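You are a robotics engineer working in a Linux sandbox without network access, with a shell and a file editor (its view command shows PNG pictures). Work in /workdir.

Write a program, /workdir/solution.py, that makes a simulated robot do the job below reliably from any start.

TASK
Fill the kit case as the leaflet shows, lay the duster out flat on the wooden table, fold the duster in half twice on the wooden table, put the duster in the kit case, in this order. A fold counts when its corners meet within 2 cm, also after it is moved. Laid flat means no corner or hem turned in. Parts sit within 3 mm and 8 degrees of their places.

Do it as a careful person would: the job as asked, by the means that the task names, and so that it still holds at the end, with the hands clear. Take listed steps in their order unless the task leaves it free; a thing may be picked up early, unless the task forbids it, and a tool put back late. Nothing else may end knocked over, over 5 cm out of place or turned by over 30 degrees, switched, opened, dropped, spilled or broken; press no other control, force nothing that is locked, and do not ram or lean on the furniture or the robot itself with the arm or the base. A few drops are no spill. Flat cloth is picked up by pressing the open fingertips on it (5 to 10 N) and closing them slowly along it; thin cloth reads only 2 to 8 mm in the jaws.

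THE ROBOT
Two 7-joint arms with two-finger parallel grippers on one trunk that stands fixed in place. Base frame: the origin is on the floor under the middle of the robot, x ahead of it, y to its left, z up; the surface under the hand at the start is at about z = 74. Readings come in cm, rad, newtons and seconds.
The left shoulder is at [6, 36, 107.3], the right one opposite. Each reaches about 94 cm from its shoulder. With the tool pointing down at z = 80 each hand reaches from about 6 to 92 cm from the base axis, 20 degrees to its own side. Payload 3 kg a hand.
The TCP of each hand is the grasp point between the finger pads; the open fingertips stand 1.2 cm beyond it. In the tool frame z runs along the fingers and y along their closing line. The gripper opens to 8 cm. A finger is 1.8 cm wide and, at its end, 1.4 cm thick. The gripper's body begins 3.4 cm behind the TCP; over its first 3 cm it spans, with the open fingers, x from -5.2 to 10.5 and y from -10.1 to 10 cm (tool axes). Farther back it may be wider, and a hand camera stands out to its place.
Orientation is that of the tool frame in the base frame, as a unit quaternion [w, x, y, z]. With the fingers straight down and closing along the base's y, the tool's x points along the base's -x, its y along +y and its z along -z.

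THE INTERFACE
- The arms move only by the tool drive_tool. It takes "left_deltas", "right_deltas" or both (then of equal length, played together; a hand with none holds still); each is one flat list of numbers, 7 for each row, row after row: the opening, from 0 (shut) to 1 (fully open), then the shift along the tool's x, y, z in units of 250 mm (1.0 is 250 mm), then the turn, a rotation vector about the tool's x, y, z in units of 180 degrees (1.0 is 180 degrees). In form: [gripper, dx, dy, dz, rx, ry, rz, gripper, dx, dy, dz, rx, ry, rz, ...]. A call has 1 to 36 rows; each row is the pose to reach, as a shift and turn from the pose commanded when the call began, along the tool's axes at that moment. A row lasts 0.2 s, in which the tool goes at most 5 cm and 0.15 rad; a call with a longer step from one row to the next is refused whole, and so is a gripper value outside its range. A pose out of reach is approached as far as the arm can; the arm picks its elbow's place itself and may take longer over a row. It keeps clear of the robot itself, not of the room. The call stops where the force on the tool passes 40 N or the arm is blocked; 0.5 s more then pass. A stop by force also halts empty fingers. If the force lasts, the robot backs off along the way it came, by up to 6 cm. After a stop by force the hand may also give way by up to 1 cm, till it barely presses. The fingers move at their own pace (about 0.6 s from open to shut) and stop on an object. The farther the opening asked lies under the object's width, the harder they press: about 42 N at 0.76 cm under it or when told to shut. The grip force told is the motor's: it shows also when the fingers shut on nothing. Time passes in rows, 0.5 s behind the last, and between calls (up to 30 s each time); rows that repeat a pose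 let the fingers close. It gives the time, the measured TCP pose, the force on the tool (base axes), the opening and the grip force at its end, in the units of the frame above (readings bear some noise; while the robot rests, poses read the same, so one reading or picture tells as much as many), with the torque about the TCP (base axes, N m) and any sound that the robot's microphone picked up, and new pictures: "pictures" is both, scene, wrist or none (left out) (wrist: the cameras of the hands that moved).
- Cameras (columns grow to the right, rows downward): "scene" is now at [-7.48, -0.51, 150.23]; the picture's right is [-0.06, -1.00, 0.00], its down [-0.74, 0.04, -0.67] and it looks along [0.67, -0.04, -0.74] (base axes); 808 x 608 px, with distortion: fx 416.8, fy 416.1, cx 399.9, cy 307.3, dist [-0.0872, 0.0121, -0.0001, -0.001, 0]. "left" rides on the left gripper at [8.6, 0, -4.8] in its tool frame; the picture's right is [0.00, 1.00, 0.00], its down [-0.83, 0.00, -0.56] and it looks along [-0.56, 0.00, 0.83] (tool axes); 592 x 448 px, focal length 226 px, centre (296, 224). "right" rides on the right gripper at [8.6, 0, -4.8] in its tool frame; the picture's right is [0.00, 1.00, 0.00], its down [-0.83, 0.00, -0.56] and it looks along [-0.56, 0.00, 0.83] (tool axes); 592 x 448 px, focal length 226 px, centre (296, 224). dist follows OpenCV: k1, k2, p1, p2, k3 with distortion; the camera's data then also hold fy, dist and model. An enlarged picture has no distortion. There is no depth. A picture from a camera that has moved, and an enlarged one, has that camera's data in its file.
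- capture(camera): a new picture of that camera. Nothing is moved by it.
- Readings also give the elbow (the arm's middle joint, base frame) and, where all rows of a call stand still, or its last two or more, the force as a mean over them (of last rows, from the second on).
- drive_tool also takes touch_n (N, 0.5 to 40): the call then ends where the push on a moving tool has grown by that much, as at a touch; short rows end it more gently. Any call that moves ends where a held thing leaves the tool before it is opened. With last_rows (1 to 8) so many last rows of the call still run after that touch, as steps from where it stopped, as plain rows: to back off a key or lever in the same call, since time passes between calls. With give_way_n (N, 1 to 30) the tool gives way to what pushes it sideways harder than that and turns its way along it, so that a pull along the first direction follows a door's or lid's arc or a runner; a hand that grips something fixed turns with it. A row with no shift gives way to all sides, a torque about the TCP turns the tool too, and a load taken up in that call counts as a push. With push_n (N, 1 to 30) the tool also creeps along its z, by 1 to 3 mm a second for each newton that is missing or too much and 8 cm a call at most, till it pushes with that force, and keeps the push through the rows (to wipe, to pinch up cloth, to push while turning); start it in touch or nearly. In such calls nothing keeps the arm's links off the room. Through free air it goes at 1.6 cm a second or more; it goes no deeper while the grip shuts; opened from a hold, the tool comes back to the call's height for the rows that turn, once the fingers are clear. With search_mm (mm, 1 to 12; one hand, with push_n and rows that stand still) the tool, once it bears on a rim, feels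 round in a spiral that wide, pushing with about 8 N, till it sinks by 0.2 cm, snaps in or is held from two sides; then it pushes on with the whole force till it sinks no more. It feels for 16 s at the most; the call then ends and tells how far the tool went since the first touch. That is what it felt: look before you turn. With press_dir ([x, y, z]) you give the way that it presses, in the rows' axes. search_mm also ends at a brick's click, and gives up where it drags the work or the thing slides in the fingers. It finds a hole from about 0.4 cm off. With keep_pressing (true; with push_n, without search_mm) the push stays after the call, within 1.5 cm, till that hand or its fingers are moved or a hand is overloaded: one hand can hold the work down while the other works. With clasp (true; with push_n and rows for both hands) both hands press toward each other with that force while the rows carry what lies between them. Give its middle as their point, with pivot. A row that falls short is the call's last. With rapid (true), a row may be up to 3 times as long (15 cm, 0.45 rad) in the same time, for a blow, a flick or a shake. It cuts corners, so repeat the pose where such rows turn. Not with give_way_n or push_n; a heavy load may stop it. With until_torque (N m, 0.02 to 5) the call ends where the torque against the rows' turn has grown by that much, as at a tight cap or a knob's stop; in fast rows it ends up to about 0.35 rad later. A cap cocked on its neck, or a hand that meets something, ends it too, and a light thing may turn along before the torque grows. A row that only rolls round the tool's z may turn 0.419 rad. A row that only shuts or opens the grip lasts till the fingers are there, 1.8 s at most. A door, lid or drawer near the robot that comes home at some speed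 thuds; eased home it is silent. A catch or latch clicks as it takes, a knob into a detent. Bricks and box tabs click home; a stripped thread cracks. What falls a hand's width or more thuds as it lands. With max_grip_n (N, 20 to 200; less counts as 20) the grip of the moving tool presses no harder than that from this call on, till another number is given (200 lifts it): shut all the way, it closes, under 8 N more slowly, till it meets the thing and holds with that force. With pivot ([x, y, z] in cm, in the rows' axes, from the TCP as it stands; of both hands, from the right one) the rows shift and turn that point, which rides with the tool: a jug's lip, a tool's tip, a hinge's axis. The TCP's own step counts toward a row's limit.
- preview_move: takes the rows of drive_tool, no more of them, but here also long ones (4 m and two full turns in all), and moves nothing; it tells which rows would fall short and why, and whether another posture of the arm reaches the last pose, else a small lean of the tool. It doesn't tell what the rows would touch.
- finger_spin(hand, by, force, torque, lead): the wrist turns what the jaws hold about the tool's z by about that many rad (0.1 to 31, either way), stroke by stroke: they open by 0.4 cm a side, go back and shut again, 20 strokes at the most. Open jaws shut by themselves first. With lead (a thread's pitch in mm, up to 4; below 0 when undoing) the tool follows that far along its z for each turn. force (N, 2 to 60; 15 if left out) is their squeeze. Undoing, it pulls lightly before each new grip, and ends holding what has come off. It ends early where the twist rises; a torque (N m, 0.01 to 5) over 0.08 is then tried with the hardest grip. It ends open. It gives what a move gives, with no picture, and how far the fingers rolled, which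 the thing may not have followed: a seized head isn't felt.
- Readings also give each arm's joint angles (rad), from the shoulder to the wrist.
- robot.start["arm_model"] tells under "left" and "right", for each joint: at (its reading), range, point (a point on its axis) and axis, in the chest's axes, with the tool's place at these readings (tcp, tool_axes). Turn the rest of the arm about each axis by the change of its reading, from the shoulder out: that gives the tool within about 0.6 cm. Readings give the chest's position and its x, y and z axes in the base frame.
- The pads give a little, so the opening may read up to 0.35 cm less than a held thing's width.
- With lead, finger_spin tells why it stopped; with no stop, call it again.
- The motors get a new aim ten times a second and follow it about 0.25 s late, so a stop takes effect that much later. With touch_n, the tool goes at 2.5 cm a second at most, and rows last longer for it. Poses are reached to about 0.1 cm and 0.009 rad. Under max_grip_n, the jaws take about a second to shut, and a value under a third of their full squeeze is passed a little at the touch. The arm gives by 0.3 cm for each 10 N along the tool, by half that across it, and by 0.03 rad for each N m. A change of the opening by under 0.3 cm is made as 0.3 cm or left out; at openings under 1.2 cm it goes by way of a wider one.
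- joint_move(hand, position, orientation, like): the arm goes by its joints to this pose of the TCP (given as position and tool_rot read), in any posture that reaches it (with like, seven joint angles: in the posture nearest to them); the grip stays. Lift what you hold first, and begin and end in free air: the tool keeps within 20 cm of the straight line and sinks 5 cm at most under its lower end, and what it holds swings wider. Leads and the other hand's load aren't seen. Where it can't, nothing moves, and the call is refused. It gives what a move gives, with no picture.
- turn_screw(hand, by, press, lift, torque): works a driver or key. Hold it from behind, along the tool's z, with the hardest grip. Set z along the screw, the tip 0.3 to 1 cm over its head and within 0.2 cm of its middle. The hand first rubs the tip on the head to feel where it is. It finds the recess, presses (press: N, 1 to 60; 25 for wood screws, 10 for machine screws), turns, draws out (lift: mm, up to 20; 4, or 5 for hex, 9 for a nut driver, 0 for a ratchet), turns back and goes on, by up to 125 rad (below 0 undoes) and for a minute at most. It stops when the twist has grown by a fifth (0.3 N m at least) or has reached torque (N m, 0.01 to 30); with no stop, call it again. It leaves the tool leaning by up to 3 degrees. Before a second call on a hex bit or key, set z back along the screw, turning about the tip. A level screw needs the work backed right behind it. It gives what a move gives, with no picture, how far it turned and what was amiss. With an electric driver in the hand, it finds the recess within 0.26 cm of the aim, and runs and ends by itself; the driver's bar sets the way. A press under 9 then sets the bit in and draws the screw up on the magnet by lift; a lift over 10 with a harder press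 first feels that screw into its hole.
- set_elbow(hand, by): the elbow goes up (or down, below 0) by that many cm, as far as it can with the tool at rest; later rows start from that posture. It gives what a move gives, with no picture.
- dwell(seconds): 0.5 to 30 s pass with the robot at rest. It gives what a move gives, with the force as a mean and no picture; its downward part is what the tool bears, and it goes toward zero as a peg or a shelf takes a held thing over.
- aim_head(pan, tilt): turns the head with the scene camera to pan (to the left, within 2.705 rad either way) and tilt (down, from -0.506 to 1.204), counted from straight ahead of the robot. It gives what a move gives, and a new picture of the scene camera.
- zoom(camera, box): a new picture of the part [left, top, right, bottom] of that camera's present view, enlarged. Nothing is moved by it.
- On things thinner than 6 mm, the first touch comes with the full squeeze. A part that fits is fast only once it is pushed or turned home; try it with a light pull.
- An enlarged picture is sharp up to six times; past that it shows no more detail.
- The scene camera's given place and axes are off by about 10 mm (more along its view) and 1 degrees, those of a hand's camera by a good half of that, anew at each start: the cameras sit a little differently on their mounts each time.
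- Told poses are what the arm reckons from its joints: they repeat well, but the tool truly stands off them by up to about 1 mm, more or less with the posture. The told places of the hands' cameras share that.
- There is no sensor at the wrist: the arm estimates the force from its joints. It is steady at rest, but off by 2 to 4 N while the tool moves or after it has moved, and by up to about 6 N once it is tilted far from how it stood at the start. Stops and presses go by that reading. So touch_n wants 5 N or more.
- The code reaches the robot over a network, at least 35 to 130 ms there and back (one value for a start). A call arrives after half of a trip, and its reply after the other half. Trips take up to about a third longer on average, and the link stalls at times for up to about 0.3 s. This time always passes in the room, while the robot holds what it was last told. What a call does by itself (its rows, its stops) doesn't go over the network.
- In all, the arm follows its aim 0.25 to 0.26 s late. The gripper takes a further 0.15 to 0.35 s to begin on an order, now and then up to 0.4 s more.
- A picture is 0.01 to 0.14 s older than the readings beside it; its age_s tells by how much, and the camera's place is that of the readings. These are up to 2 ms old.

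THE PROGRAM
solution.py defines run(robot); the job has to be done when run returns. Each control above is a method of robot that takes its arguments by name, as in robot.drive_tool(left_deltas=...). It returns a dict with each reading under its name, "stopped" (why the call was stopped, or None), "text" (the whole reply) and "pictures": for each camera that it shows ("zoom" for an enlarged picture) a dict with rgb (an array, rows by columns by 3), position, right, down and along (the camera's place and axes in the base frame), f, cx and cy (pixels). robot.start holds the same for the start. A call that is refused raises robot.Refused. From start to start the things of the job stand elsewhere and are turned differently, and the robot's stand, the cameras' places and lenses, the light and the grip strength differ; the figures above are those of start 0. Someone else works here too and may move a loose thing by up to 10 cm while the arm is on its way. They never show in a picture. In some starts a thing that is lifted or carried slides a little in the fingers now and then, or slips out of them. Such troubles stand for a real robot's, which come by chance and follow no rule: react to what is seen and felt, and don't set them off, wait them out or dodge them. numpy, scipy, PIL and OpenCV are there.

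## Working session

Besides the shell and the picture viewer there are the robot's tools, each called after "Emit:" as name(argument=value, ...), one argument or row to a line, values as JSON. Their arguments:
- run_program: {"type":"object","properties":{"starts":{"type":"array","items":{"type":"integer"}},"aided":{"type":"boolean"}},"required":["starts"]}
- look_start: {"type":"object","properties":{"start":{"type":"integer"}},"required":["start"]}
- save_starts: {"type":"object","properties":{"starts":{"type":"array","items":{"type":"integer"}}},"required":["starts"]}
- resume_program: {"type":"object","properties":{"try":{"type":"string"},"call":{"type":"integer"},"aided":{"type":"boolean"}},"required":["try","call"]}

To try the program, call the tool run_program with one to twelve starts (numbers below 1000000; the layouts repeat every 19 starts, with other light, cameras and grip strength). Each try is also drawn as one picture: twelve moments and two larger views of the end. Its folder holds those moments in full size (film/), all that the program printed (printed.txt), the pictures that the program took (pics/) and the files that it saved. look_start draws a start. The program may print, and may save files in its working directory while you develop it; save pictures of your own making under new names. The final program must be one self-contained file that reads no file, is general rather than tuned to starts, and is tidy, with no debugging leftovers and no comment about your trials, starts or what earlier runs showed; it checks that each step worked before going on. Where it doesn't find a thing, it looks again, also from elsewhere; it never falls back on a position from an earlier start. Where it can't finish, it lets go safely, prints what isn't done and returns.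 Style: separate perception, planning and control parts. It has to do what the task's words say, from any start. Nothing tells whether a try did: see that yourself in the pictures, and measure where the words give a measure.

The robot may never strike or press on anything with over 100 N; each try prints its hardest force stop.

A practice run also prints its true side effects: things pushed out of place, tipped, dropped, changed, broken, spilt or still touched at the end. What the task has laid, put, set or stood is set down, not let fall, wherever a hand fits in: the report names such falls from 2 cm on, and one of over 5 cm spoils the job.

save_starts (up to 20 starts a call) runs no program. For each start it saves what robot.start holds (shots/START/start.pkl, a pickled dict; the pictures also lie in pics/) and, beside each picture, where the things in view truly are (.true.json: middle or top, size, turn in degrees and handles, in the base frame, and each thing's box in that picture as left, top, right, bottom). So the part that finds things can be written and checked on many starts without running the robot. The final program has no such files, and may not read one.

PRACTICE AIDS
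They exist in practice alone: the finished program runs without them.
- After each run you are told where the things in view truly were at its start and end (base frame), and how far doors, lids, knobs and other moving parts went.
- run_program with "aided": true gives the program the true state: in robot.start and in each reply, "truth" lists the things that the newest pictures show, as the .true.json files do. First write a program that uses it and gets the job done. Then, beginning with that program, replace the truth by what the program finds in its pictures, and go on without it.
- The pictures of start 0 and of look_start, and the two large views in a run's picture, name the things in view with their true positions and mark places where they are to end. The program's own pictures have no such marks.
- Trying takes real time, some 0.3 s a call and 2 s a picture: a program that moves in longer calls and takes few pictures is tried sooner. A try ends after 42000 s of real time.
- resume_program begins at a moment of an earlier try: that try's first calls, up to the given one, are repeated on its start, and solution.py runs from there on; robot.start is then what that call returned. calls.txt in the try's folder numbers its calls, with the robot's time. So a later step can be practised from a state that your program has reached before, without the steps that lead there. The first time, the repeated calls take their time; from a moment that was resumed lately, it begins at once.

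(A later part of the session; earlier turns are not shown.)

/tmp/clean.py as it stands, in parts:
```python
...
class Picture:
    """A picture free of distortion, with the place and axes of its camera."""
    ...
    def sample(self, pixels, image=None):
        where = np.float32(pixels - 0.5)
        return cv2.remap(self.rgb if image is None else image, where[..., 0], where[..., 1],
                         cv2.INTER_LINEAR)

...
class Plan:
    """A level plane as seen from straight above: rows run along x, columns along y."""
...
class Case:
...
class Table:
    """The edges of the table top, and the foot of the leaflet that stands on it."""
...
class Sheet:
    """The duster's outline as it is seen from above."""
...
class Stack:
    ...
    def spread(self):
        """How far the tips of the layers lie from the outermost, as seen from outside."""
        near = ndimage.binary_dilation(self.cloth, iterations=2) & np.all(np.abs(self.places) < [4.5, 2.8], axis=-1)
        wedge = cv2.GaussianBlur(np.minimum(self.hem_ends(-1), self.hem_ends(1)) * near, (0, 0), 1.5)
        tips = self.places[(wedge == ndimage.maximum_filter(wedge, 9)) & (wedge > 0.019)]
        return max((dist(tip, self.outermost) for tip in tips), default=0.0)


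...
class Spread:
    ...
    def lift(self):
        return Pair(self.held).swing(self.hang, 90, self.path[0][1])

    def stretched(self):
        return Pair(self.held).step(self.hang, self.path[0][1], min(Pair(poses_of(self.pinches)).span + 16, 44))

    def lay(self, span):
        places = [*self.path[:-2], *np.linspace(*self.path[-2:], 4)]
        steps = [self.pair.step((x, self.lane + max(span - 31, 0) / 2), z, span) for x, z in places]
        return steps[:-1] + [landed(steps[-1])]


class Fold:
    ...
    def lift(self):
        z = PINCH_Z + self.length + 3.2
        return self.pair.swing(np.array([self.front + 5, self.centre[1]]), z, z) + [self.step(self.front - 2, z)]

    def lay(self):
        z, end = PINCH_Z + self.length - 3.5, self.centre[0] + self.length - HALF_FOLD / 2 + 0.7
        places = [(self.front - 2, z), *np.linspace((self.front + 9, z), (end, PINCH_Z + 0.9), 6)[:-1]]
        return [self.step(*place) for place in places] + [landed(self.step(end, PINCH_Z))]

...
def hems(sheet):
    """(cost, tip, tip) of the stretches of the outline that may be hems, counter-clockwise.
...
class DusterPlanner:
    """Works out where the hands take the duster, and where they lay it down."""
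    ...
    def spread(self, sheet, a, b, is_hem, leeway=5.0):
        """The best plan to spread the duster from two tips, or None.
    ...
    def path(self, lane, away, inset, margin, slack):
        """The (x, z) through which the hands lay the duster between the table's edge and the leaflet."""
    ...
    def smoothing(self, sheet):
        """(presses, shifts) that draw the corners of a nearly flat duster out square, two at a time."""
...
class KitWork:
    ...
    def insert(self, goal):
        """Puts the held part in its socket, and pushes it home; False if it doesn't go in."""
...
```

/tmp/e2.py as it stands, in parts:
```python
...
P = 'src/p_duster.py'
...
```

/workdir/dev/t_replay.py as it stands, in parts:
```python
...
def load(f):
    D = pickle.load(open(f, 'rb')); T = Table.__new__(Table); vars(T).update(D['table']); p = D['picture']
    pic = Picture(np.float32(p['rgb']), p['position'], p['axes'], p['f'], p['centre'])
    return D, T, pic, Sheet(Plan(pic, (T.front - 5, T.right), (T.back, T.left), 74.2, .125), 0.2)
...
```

```bash
cd /workdir; cat > dev/t_regress.py <<'E'
import sys,glob,pickle,time,random; sys.path.insert(0,'/tmp')
from clean import *
random.seed(1); fs=random.sample(sorted(glob.glob('runs/087_*/look*.pkl')),40); out=[]
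for f in fs:
    D=pickle.load(open(f,'rb')); t=Table.__new__(Table); t.__dict__.update(D['table']); P=DusterPlanner(t,Case(*D['case']))
    pic=Picture.__new__(Picture); pic.__dict__.update(D['picture']); pic.rgb=pic.rgb.astype(np.float32)
    sheet=Sheet(Plan(pic,(t.front-5,t.right),(t.back,t.left),74.2,.125),0.2); t0=time.time()
    H=sorted(hems(sheet),key=lambda h:h[0])[:1]
    plan=H and P.spread(sheet,*H[0][1:],True)
    if sheet.area>900: P.smoothing(sheet)
    out.append((round(sheet.area),plan and (len(plan.holds),plan.in_turn),round(time.time()-t0,1)))
    if plan: plan.lift(); plan.stretched(); plan.lay(30)
print(out)
E
python3 dev/t_regress.py; cat src/*.py > solution.py; python3 -m py_compile solution.py; wc -l solution.py; grep -n "open(\|print(\|import " solution.py; rm -rf /tmp/src_089; cp -r src /tmp/src_089; cp solution.py old/solution_089.py
```

```text
[(931, (6, True), 0.5), (285, None, 0.1), (214, (2, True), 0.2), (475, (1, False), 0.1), (1035, (7, True), 0.3), (989, (8, True), 0.3), (1047, (1, False), 0.1), (356, (1, False), 0.4), (426, None, 0.1), (516, (1, False), 0.1), (1051, (5, True), 0.2), (277, (6, True), 0.2), (810, (8, True), 0.1), (321, (1, False), 0.1), (1015, (1, False), 0.1), (603, (3, True), 0.4), (411, (1, False), 0.1), (413, (1, False), 0.1), (971, (1, False), 0.4), (352, (1, False), 0.1), (178, None, 0.1), (358, (1, False), 0.1), (280, (1, False), 0.1), (555, (1, False), 0.2), (740, (1, False), 0.1), (553, (1, False), 0.1), (385, (1, False), 0.1), (298, (1, False), 0.1), (396, (1, False), 0.2), (910, (7, True), 0.3), (824, (9, False), 0.2), (554, (1, False), 0.7), (450, (1, False), 0.1), (555, (1, False), 0.1), (290, None, 0.3), (616, None, 0.8), (978, (1, False), 0.1), (386, (1, False), 0.4), (1074, (9, False), 0.3), (338, (1, False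), 0.1)]
2893 solution.py
6:import contextlib
7:import copy
8:import itertools
10:import cv2
11:import numpy as np
12:from scipy import ndimage, optimize, spatial
13:from scipy.spatial.transform import Rotation
2892:        print(f"Not done: {', '.join(jobs)} ({trouble}).")
```

Emit:
run_program(
  starts=[400,401,402,403,404,405,406,407,408,409,410,411],
)

```text
start 400: the program ran to its end; ended at 9018 s after 5225 calls; force stops 3, the hardest at 60 N; side effects: none; picture: runs/089_start400/film.png
truly, at the start (base frame, cm): contact fluid bottle middle [61.5, -61.2, 78.3], turned -57.0 degrees; swab tube middle [52.5, -67.8, 78.3], turned -130.0 degrees; polish tin middle [45.0, -66.7, 76.8], turned 165.0 degrees; dust brush middle [52.0, -62.2, 77.8], turned -112.0 degrees; cleaning cartridge middle [63.4, -66.7, 77.3], turned -12.0 degrees; duster middle [62.5, 19.4, 76.2], its own corners [[62.4, 13.8, 74.1], [51.6, 16.0, 74.1], [65.2, 17.0, 79.5], [71.6, 14.5, 74.1]], 21% lying open; wooden table top [70.0, -16.5, 74.0], turned 90.0 degrees; kit case top [50.7, -44.0, 74.4], turned 90.0 degrees
truly, at the end (base frame, cm): contact fluid bottle middle [66.3, -35.8, 79.7], turned -29.0 degrees; swab tube middle [66.2, -40.0, 79.7], turned 50.0 degrees; polish tin middle [66.3, -44.4, 78.2], turned -177.0 degrees; dust brush middle [66.4, -48.5, 79.2], turned 38.0 degrees; cleaning cartridge middle [66.5, -52.5, 78.7], turned -180.0 degrees; duster middle [64.2, 0.2, 74.9], its own corners [[67.5, 16.9, 75.6], [52.1, 12.7, 75.7], [58.1, -17.1, 76.5], [61.3, -11.3, 75.9]], 48% lying open; wooden table top [70.0, -16.5, 74.0], turned 90.0 degrees; kit case top [50.8, -44.1, 74.4], turned 90.0 degrees; leaflet middle [85.7,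 -35.5, 87.3], turned -83.0 degrees; kit case middle [55.1, -44.1, 76.0], turned -90.0 degrees; grey supply plug middle [66.0, 48.9, 74.6], turned -180.0 degrees; grey supply plug middle [56.0, 50.9, 74.6], turned -180.0 degrees
Not done: folding the duster and putting it in the case (the duster won't lie flat and neat).

start 401: the program ran to its end; ended at 4306 s after 2482 calls; force stops 12, the hardest at 66 N; side effects: none; picture: runs/089_start401/film.png
truly, at the start (base frame, cm): contact fluid bottle middle [45.0, -57.0, 78.3], turned -132.0 degrees; swab tube middle [70.4, -60.9, 78.3], turned -67.0 degrees; polish tin middle [76.8, -51.9, 76.8], turned -117.0 degrees; dust brush middle [58.1, -61.4, 77.8], turned -55.0 degrees; cleaning cartridge middle [45.8, -64.0, 77.3], turned -150.0 degrees; duster middle [53.9, 13.9, 76.3], its own corners [[52.9, 7.3, 74.1], [42.3, 11.8, 74.1], [56.3, 11.0, 80.0], [65.8, 10.7, 74.1]], 21% lying open; wooden table top [65.0, -11.5, 74.0], turned 90.0 degrees; kit case top [45.7, -39.0, 74.4], turned 90.0 degrees; leaflet middle [78.6, -15.1, 87.3], turned -84.0 degrees
truly, at the end (base frame, cm): contact fluid bottle middle [61.1, -30.7, 79.7], turned -72.0 degrees; swab tube middle [61.0, -34.9, 79.7], turned 112.0 degrees; polish tin middle [61.1, -39.2, 78.2], turned -57.0 degrees; dust brush middle [61.1, -43.6, 79.2], turned 125.0 degrees; cleaning cartridge middle [61.2, -47.4, 78.9], turned 1.0 degrees; duster middle [45.3, -38.4, 74.8], its own corners [[37.9, -31.0, 74.9], [38.6, -30.0, 75.6], [38.5, -30.3, 75.9], [37.5, -30.6, 74.5]], 26% lying open; wooden table top [65.0, -11.5, 74.0], turned 90.0 degrees; kit case top [45.6, -39.0, 74.4], turned 90.0 degrees; kit case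 middle [49.9, -39.0, 76.0], turned -90.0 degrees; leaflet middle [78.6, -15.1, 87.3], turned -84.0 degrees; grey supply plug middle [51.0, 55.9, 74.6], turned -180.0 degrees

start 402: the program ran to its end; ended at 9053 s after 4967 calls; force stops 4, the hardest at 40 N; side effects: none; picture: runs/089_start402/film.png
truly, at the start (base frame, cm): contact fluid bottle middle [63.5, -51.5, 78.3], turned -150.0 degrees; swab tube middle [58.4, -43.5, 78.3], turned -45.0 degrees; polish tin middle [91.9, -31.8, 76.8], turned -74.0 degrees; dust brush middle [57.1, -49.9, 77.8], turned -62.0 degrees; cleaning cartridge middle [48.5, -53.0, 77.3], turned 149.0 degrees; duster middle [61.0, 26.1, 76.1], its own corners [[58.7, 19.7, 74.1], [49.6, 27.2, 74.1], [65.3, 23.2, 79.4], [67.6, 18.2, 74.1]], 22% lying open; wooden table top [75.0, -1.5, 74.0], turned 90.0 degrees; kit case top [55.7, -29.0, 74.4], turned 90.0 degrees; kit case middle [60.0, -29.0, 76.0], turned -90.0 degrees; leaflet middle [91.2, -0.5, 87.3], turned -102.0 degrees
truly, at the end (base frame, cm): contact fluid bottle middle [71.4, -20.9, 79.7], turned -59.0 degrees; swab tube middle [71.4, -25.0, 79.7], turned -14.0 degrees; polish tin middle [71.5, -29.5, 78.2], turned -13.0 degrees; dust brush middle [71.6, -33.6, 79.2], turned 117.0 degrees; cleaning cartridge middle [71.6, -37.6, 78.7], turned 0.0 degrees; duster middle [57.3, 9.4, 74.6], its own corners [[45.5, 17.9, 74.6], [41.7, -2.2, 75.7], [71.7, -7.7, 74.9], [71.5, 20.8, 75.6]], 79% lying open; wooden table top [75.0, -1.5, 74.0], turned 90.0 degrees; kit case top [56.0, -29.2, 74.4], turned 91.0 degrees; leaflet middle [91.2, -0.5, 87.3], turned -102.0 degrees; kit case middle [60.3, -29.2, 76.0], turned -89.0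 degrees
Not done: folding the duster and putting it in the case (the duster won't lie flat and neat).

start 403: the program ran to its end; ended at 1090 s after 642 calls; force stops 2, the hardest at 76 N; side effects: none; picture: runs/089_start403/film.png
truly, at the start (base frame, cm): contact fluid bottle middle [46.1, -61.3, 78.3], turned -86.0 degrees; swab tube middle [65.8, -58.1, 78.3], turned 113.0 degrees; polish tin middle [38.8, -61.4, 76.8], turned 128.0 degrees; dust brush middle [46.2, -54.9, 77.8], turned -90.0 degrees; cleaning cartridge middle [74.5, -60.2, 77.3], turned 81.0 degrees; duster middle [58.6, 15.0, 75.9], its own corners [[55.3, 8.7, 74.1], [46.8, 16.4, 74.7], [61.1, 11.7, 78.4], [67.6, 7.0, 74.5]], 22% lying open; wooden table top [65.0, -11.5, 74.0], turned 90.0 degrees; kit case top [45.7, -39.0, 74.4], turned 90.0 degrees; leaflet middle [77.6, -9.7, 87.3], turned -90.0 degrees; kit case middle [50.0, -39.0, 76.0], turned -90.0 degrees
truly, at the end (base frame, cm): contact fluid bottle middle [61.4, -30.8, 79.7], turned -24.0 degrees; swab tube middle [61.2, -34.9, 79.7], turned -97.0 degrees; polish tin middle [61.2, -39.4, 78.2], turned -52.0 degrees; dust brush middle [61.3, -43.6, 79.2], turned -60.0 degrees; cleaning cartridge middle [61.3, -47.5, 78.7], turned 0.0 degrees; duster middle [45.0, -38.2, 74.8], its own corners [[37.5, -30.5, 74.8], [37.6, -29.9, 74.9], [37.6, -30.3, 75.6], [36.8, -30.4, 74.6]], 27% lying open; wooden table top [65.0, -11.5, 74.0], turned 90.0 degrees; kit case top [45.8, -39.0, 74.4], turned 90.0 degrees; kit case middle [50.1, -39.0, 76.0], turned -90.0 degrees; grey supply plug middle [51.0, 55.9, 74.6], turned -180.0 degrees

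start 404: the program ran to its end; ended at 1038 s after 469 calls; force stops 0; side effects: none; picture: runs/089_start404/film.png
truly, at the start (base frame, cm): contact fluid bottle middle [42.8, -75.1, 78.3], turned 29.0 degrees; swab tube middle [37.5, -67.2, 78.3], turned -101.0 degrees; polish tin middle [79.7, -67.6, 76.8], turned -94.0 degrees; dust brush middle [48.9, -69.4, 77.8], turned -101.0 degrees; cleaning cartridge middle [69.3, -71.6, 77.3], turned -70.0 degrees; duster middle [59.5, 15.6, 76.4], its own corners [[56.2, 10.3, 74.1], [48.3, 18.0, 74.1], [62.5, 12.9, 80.1], [63.1, 8.5, 74.1]], 20% lying open; wooden table top [65.0, -21.5, 74.0], turned 90.0 degrees; kit case top [45.7, -49.0, 74.4], turned 90.0 degrees
truly, at the end (base frame, cm): contact fluid bottle middle [61.1, -40.8, 79.7], turned 149.0 degrees; swab tube middle [61.2, -44.9, 79.7], turned 50.0 degrees; polish tin middle [85.4, -66.5, 76.8], turned -93.0 degrees; dust brush middle [48.9, -69.4, 77.8], turned -101.0 degrees; cleaning cartridge middle [69.3, -71.6, 77.3], turned -70.0 degrees; duster middle [59.5, 15.6, 76.4], its own corners [[56.2, 10.3, 74.1], [48.3, 18.0, 74.1], [62.5, 12.9, 80.1], [63.1, 8.5, 74.1]], 20% lying open; wooden table top [65.0, -21.5, 74.0], turned 90.0 degrees; kit case top [45.7, -49.0, 74.4], turned 90.0 degrees; kit case middle [50.0, -49.0, 76.0], turned -90.0 degrees; grey supply plug middle [51.0, 45.9, 74.6], turned 180.0 degrees; red phono plug middle [46.0, 58.9, 74.6], turned 180.0 degrees
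Not done: filling the kit case, folding the duster and putting it in the case (the tin is not in its socket).

start 405: the program ran to its end; ended at 2976 s after 1705 calls; force stops 1, the hardest at 40 N; side effects: none; picture: runs/089_start405/film.png
truly, at the start (base frame, cm): contact fluid bottle middle [81.4, -53.9, 78.3], turned -150.0 degrees; swab tube middle [53.0, -52.8, 78.3], turned 63.0 degrees; polish tin middle [65.0, -51.5, 76.8], turned -90.0 degrees; dust brush middle [59.9, -44.9, 77.8], turned -106.0 degrees; cleaning cartridge middle [81.2, -42.0, 77.3], turned 61.0 degrees; duster middle [69.0, 32.7, 76.3], its own corners [[65.5, 28.8, 74.4], [56.9, 30.0, 74.6], [72.0, 30.8, 79.5], [80.8, 29.2, 74.1]], 22% lying open; wooden table top [75.0, -1.5, 74.0], turned 90.0 degrees; kit case top [55.7, -29.0, 74.4], turned 90.0 degrees; kit case middle [60.0, -29.0, 76.0], turned -90.0 degrees; leaflet middle [92.5, -11.2, 87.3], turned -92.0 degrees
truly, at the end (base frame, cm): contact fluid bottle middle [71.4, -20.5, 79.7], turned -150.0 degrees; swab tube middle [71.3, -24.8, 79.7], turned -52.0 degrees; polish tin middle [71.4, -29.0, 78.2], turned 60.0 degrees; dust brush middle [71.4, -33.4, 79.2], turned -76.0 degrees; cleaning cartridge middle [71.6, -37.3, 78.7], turned -180.0 degrees; duster middle [55.5, -27.9, 74.8], its own corners [[47.9, -19.9, 75.1], [47.6, -20.0, 74.5], [48.3, -20.2, 75.7], [48.4, -19.7, 75.2]], 26% lying open; wooden table top [75.0, -1.5, 74.0], turned 90.0 degrees; kit case top [55.9, -28.9, 74.4], turned 91.0 degrees; kit case middle [60.2, -28.9, 76.0], turned -89.0 degrees; leaflet middle [92.5, -11.2, 87.3], turned -92.0 degrees

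start 406: the program ran to its end; ended at 681 s after 421 calls; force stops 1, the hardest at 40 N; side effects: none; picture: runs/089_start406/film.png
truly, at the start (base frame, cm): contact fluid bottle middle [87.7, -38.9, 78.3], turned 146.0 degrees; swab tube middle [84.2, -49.2, 78.3], turned 1.0 degrees; polish tin middle [84.4, -56.4, 76.8], turned 124.0 degrees; dust brush middle [65.5, -50.1, 77.8], turned -85.0 degrees; cleaning cartridge middle [68.4, -58.9, 77.3], turned -150.0 degrees; duster middle [76.7, 29.7, 76.1], its own corners [[73.7, 25.4, 74.1], [65.5, 32.1, 74.1], [76.0, 27.1, 79.3], [83.0, 18.0, 74.1]], 24% lying open; wooden table top [80.0, -6.5, 74.0], turned 90.0 degrees; kit case top [60.7, -34.0, 74.4], turned 90.0 degrees
truly, at the end (base frame, cm): contact fluid bottle middle [76.2, -25.8, 79.7], turned 145.0 degrees; swab tube middle [76.2, -29.9, 79.7], turned 121.0 degrees; polish tin middle [76.2, -34.3, 78.2], turned -85.0 degrees; dust brush middle [76.2, -38.6, 79.2], turned -54.0 degrees; cleaning cartridge middle [76.3, -42.5, 78.7], turned 0.0 degrees; duster middle [60.0, -33.1, 74.8], its own corners [[52.6, -25.4, 74.7], [52.5, -25.3, 75.1], [52.7, -25.8, 75.5], [52.1, -25.5, 74.5]], 27% lying open; wooden table top [80.0, -6.5, 74.0], turned 90.0 degrees; kit case top [60.7, -34.1, 74.4], turned 90.0 degrees; kit case middle [65.0, -34.0, 76.0], turned -90.0 degrees

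start 407: the program ran to its end; ended at 2688 s after 1469 calls; force stops 17, the hardest at 64 N; side effects: none; picture: runs/089_start407/film.png
truly, at the start (base frame, cm): contact fluid bottle middle [61.4, -52.0, 78.3], turned 59.0 degrees; swab tube middle [69.1, -49.1, 78.3], turned -98.0 degrees; polish tin middle [75.4, -35.1, 76.8], turned -173.0 degrees; dust brush middle [47.6, -47.9, 77.8], turned -123.0 degrees; cleaning cartridge middle [37.8, -46.7, 77.3], turned -95.0 degrees; duster middle [61.7, 25.6, 76.2], its own corners [[57.2, 21.5, 74.1], [50.8, 31.9, 74.1], [62.4, 22.9, 78.6], [67.3, 16.1, 74.1]], 23% lying open; wooden table top [65.0, -1.5, 74.0], turned 90.0 degrees; kit case top [45.7, -29.0, 74.4], turned 90.0 degrees; leaflet middle [82.7, -3.2, 87.3], turned -85.0 degrees; kit case middle [50.0, -29.0, 76.0], turned -90.0 degrees
truly, at the end (base frame, cm): contact fluid bottle middle [61.3, -21.0, 79.7], turned 88.0 degrees; swab tube middle [61.3, -25.1, 79.7], turned 53.0 degrees; polish tin middle [61.2, -29.5, 78.2], turned -143.0 degrees; dust brush middle [61.3, -33.8, 79.2], turned 29.0 degrees; cleaning cartridge middle [61.3, -37.7, 78.7], turned 0.0 degrees; duster middle [45.2, -28.6, 74.8], its own corners [[37.5, -21.1, 75.0], [38.4, -20.2, 75.1], [38.3, -20.5, 75.6], [36.9, -20.8, 74.6]], 27% lying open; wooden table top [65.0, -1.5, 74.0], turned 90.0 degrees; kit case top [45.7, -29.2, 74.4], turned 90.0 degrees; kit case middle [50.0, -29.2, 76.0], turned -90.0 degrees

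start 408: the program ran to its end; ended at 1251 s after 702 calls; force stops 0; side effects: none; picture: runs/089_start408/film.png
truly, at the start (base frame, cm): contact fluid bottle middle [84.0, -58.7, 78.3], turned 156.0 degrees; swab tube middle [80.0, -47.0, 78.3], turned -41.0 degrees; polish tin middle [80.8, -40.2, 76.8], turned -7.0 degrees; dust brush middle [71.0, -48.4, 77.8], turned -66.0 degrees; cleaning cartridge middle [54.0, -55.4, 77.3], turned 122.0 degrees; duster middle [62.0, 27.8, 76.2], its own corners [[60.0, 21.7, 74.1], [50.9, 27.5, 74.5], [62.5, 25.3, 80.5], [67.3, 19.5, 74.1]], 22% lying open; wooden table top [75.0, -6.5, 74.0], turned 90.0 degrees; kit case top [55.7, -34.0, 74.4], turned 90.0 degrees; kit case middle [60.0, -34.0, 76.0], turned -90.0 degrees; leaflet middle [96.8, -19.4, 87.3], turned -94.0 degrees
truly, at the end (base frame, cm): contact fluid bottle middle [71.5, -25.9, 79.7], turned -143.0 degrees; swab tube middle [71.6, -30.0, 79.7], turned 20.0 degrees; polish tin middle [71.6, -34.3, 78.2], turned 87.0 degrees; dust brush middle [71.5, -38.6, 79.2], turned -66.0 degrees; cleaning cartridge middle [71.5, -42.5, 78.7], turned 180.0 degrees; duster middle [55.4, -33.1, 74.8], its own corners [[48.1, -25.0, 75.3], [47.8, -24.9, 75.2], [48.5, -25.3, 75.8], [48.4, -25.1, 75.7]], 27% lying open; wooden table top [75.0, -6.5, 74.0], turned 90.0 degrees; kit case top [56.0, -34.0, 74.4], turned 90.0 degrees; kit case middle [60.3, -34.0, 76.0], turned -90.0 degrees

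start 409: the program ran to its end; ended at 1024 s after 614 calls; force stops 0; side effects: none; picture: runs/089_start409/film.png
truly, at the start (base frame, cm): contact fluid bottle middle [69.7, -52.5, 78.3], turned 113.0 degrees; swab tube middle [63.2, -48.7, 78.3], turned -24.0 degrees; polish tin middle [41.2, -57.0, 76.8], turned -98.0 degrees; dust brush middle [67.6, -57.3, 77.8], turned -67.0 degrees; cleaning cartridge middle [41.7, -49.4, 77.3], turned 80.0 degrees; duster middle [55.6, 30.5, 76.0], its own corners [[54.5, 21.9, 74.1], [44.4, 28.0, 74.1], [55.9, 27.4, 78.2], [63.0, 23.5, 74.1]], 22% lying open; wooden table top [70.0, -6.5, 74.0], turned 90.0 degrees; kit case top [50.7, -34.0, 74.4], turned 90.0 degrees; kit case middle [55.0, -34.0, 76.0], turned -90.0 degrees
truly, at the end (base frame, cm): contact fluid bottle middle [66.2, -25.6, 79.7], turned 173.0 degrees; swab tube middle [66.2, -29.9, 79.7], turned 7.0 degrees; polish tin middle [66.2, -34.2, 78.2], turned 53.0 degrees; dust brush middle [66.1, -38.5, 79.2], turned 84.0 degrees; cleaning cartridge middle [66.3, -42.4, 78.7], turned 0.0 degrees; duster middle [50.6, -33.3, 74.8], its own corners [[42.8, -25.6, 75.2], [42.7, -25.8, 74.7], [42.5, -25.6, 74.5], [42.5, -26.3, 75.6]], 26% lying open; wooden table top [70.0, -6.5, 74.0], turned 90.0 degrees; kit case top [50.7, -33.9, 74.4], turned 90.0 degrees; kit case middle [55.0, -33.9, 76.0], turned -90.0 degrees; leaflet middle [87.6, -26.6, 87.3], turned -79.0 degrees

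start 410: the program ran to its end; ended at 1438 s after 821 calls; force stops 1, the hardest at 48 N; side effects: none; picture: runs/089_start410/film.png
truly, at the start (base frame, cm): contact fluid bottle middle [50.0, -56.3, 78.3], turned -64.0 degrees; swab tube middle [40.6, -53.7, 78.3], turned 161.0 degrees; polish tin middle [63.2, -63.5, 76.8], turned -124.0 degrees; dust brush middle [66.8, -57.5, 77.8], turned -114.0 degrees; cleaning cartridge middle [79.5, -50.5, 77.3], turned -37.0 degrees; duster middle [67.7, 25.0, 76.2], its own corners [[64.9, 20.2, 74.1], [55.4, 24.3, 74.1], [70.9, 22.7, 79.2], [75.3, 18.9, 74.1]], 23% lying open; wooden table top [70.0, -11.5, 74.0], turned 90.0 degrees; kit case top [50.7, -39.0, 74.4], turned 90.0 degrees; kit case middle [55.0, -39.0, 76.0], turned -90.0 degrees; leaflet middle [88.3, -10.4, 87.3], turned -82.0 degrees
truly, at the end (base frame, cm): contact fluid bottle middle [66.2, -30.9, 79.7], turned -63.0 degrees; swab tube middle [66.1, -35.0, 79.7], turned -138.0 degrees; polish tin middle [66.2, -39.4, 78.2], turned 26.0 degrees; dust brush middle [66.1, -43.6, 79.2], turned 36.0 degrees; cleaning cartridge middle [66.2, -47.6, 78.7], turned 0.0 degrees; duster middle [50.2, -38.2, 74.9], its own corners [[42.8, -31.1, 74.7], [42.0, -31.6, 76.3], [41.6, -31.2, 75.6], [42.9, -31.3, 74.9]], 26% lying open; wooden table top [70.0, -11.5, 74.0], turned 90.0 degrees; kit case top [50.7, -39.0, 74.4], turned 90.0 degrees; kit case middle [55.0, -39.1, 76.0], turned -90.0 degrees

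start 411: the program ran to its end; ended at 5083 s after 2886 calls; force stops 8, the hardest at 62 N; side effects: none; picture: runs/089_start411/film.png
truly, at the start (base frame, cm): contact fluid bottle middle [55.8, -57.5, 78.3], turned -1.0 degrees; swab tube middle [45.2, -54.2, 78.3], turned 139.0 degrees; polish tin middle [76.1, -45.5, 76.8], turned -103.0 degrees; dust brush middle [50.9, -59.1, 77.8], turned -118.0 degrees; cleaning cartridge middle [63.1, -54.4, 77.3], turned 39.0 degrees; duster middle [54.5, 15.4, 76.2], its own corners [[50.3, 10.3, 74.1], [43.9, 20.7, 74.1], [56.3, 12.1, 78.9], [61.0, 3.2, 74.1]], 23% lying open; wooden table top [65.0, -11.5, 74.0], turned 90.0 degrees; kit case top [45.7, -39.0, 74.4], turned 90.0 degrees; leaflet middle [79.1, -12.0, 87.3], turned -87.0 degrees; kit case middle [50.0, -39.0, 76.0], turned -90.0 degrees
truly, at the end (base frame, cm): contact fluid bottle middle [61.1, -30.9, 79.7], turned 28.0 degrees; swab tube middle [61.1, -34.9, 79.7], turned 169.0 degrees; polish tin middle [61.1, -39.3, 78.2], turned -73.0 degrees; dust brush middle [61.1, -43.5, 79.2], turned 62.0 degrees; cleaning cartridge middle [61.2, -47.5, 78.7], turned 0.0 degrees; duster middle [44.9, -38.3, 75.1], its own corners [[38.3, -29.7, 75.3], [37.1, -31.1, 75.7], [36.9, -30.5, 75.2], [38.0, -31.3, 75.5]], 25% lying open; wooden table top [65.0, -11.5, 74.0], turned 90.0 degrees; kit case top [45.7, -39.0, 74.4], turned 90.0 degrees; kit case middle [50.0, -39.0, 76.0], turned -90.0 degrees; grey supply plug middle [51.0, 55.9, 74.6], turned -180.0 degrees; leaflet middle [79.1, -12.0, 87.3], turned -87.0 degrees
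```

```bash
cd /workdir; ls; wc -l solution.py; cat src/*.py | diff - solution.py | head; ls runs 2>/dev/null | tail -20
```

```text
__pycache__
dev
log.txt
old
pics
runs
shots
solution.py
src
start0
v
2893 solution.py
088_start12
088_start13
088_start15
088_start17
088_start2
088_start21
088_start4
088_start5
089_start400
089_start401
089_start402
089_start403
089_start404
089_start405
089_start406
089_start407
089_start408
089_start409
089_start410
089_start411
```

```bash
cd /workdir; for s in 400 402 404; do echo == $s; cat runs/089_start$s/printed.txt; wc -l runs/089_start$s/calls.txt; ls runs/089_start$s; ls runs/089_start$s/pics | wc -l; done
```

```text
== 400
Not done: folding the duster and putting it in the case (the duster won't lie flat and neat).
5225 runs/089_start400/calls.txt
calls.txt
film
film.png
pics
printed.txt
solution.py
1430
== 402
Not done: folding the duster and putting it in the case (the duster won't lie flat and neat).
4967 runs/089_start402/calls.txt
calls.txt
film
film.png
pics
printed.txt
solution.py
1220
== 404
Not done: filling the kit case, folding the duster and putting it in the case (the tin is not in its socket).
469 runs/089_start404/calls.txt
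calls.txt
film
film.png
pics
printed.txt
solution.py
346
```

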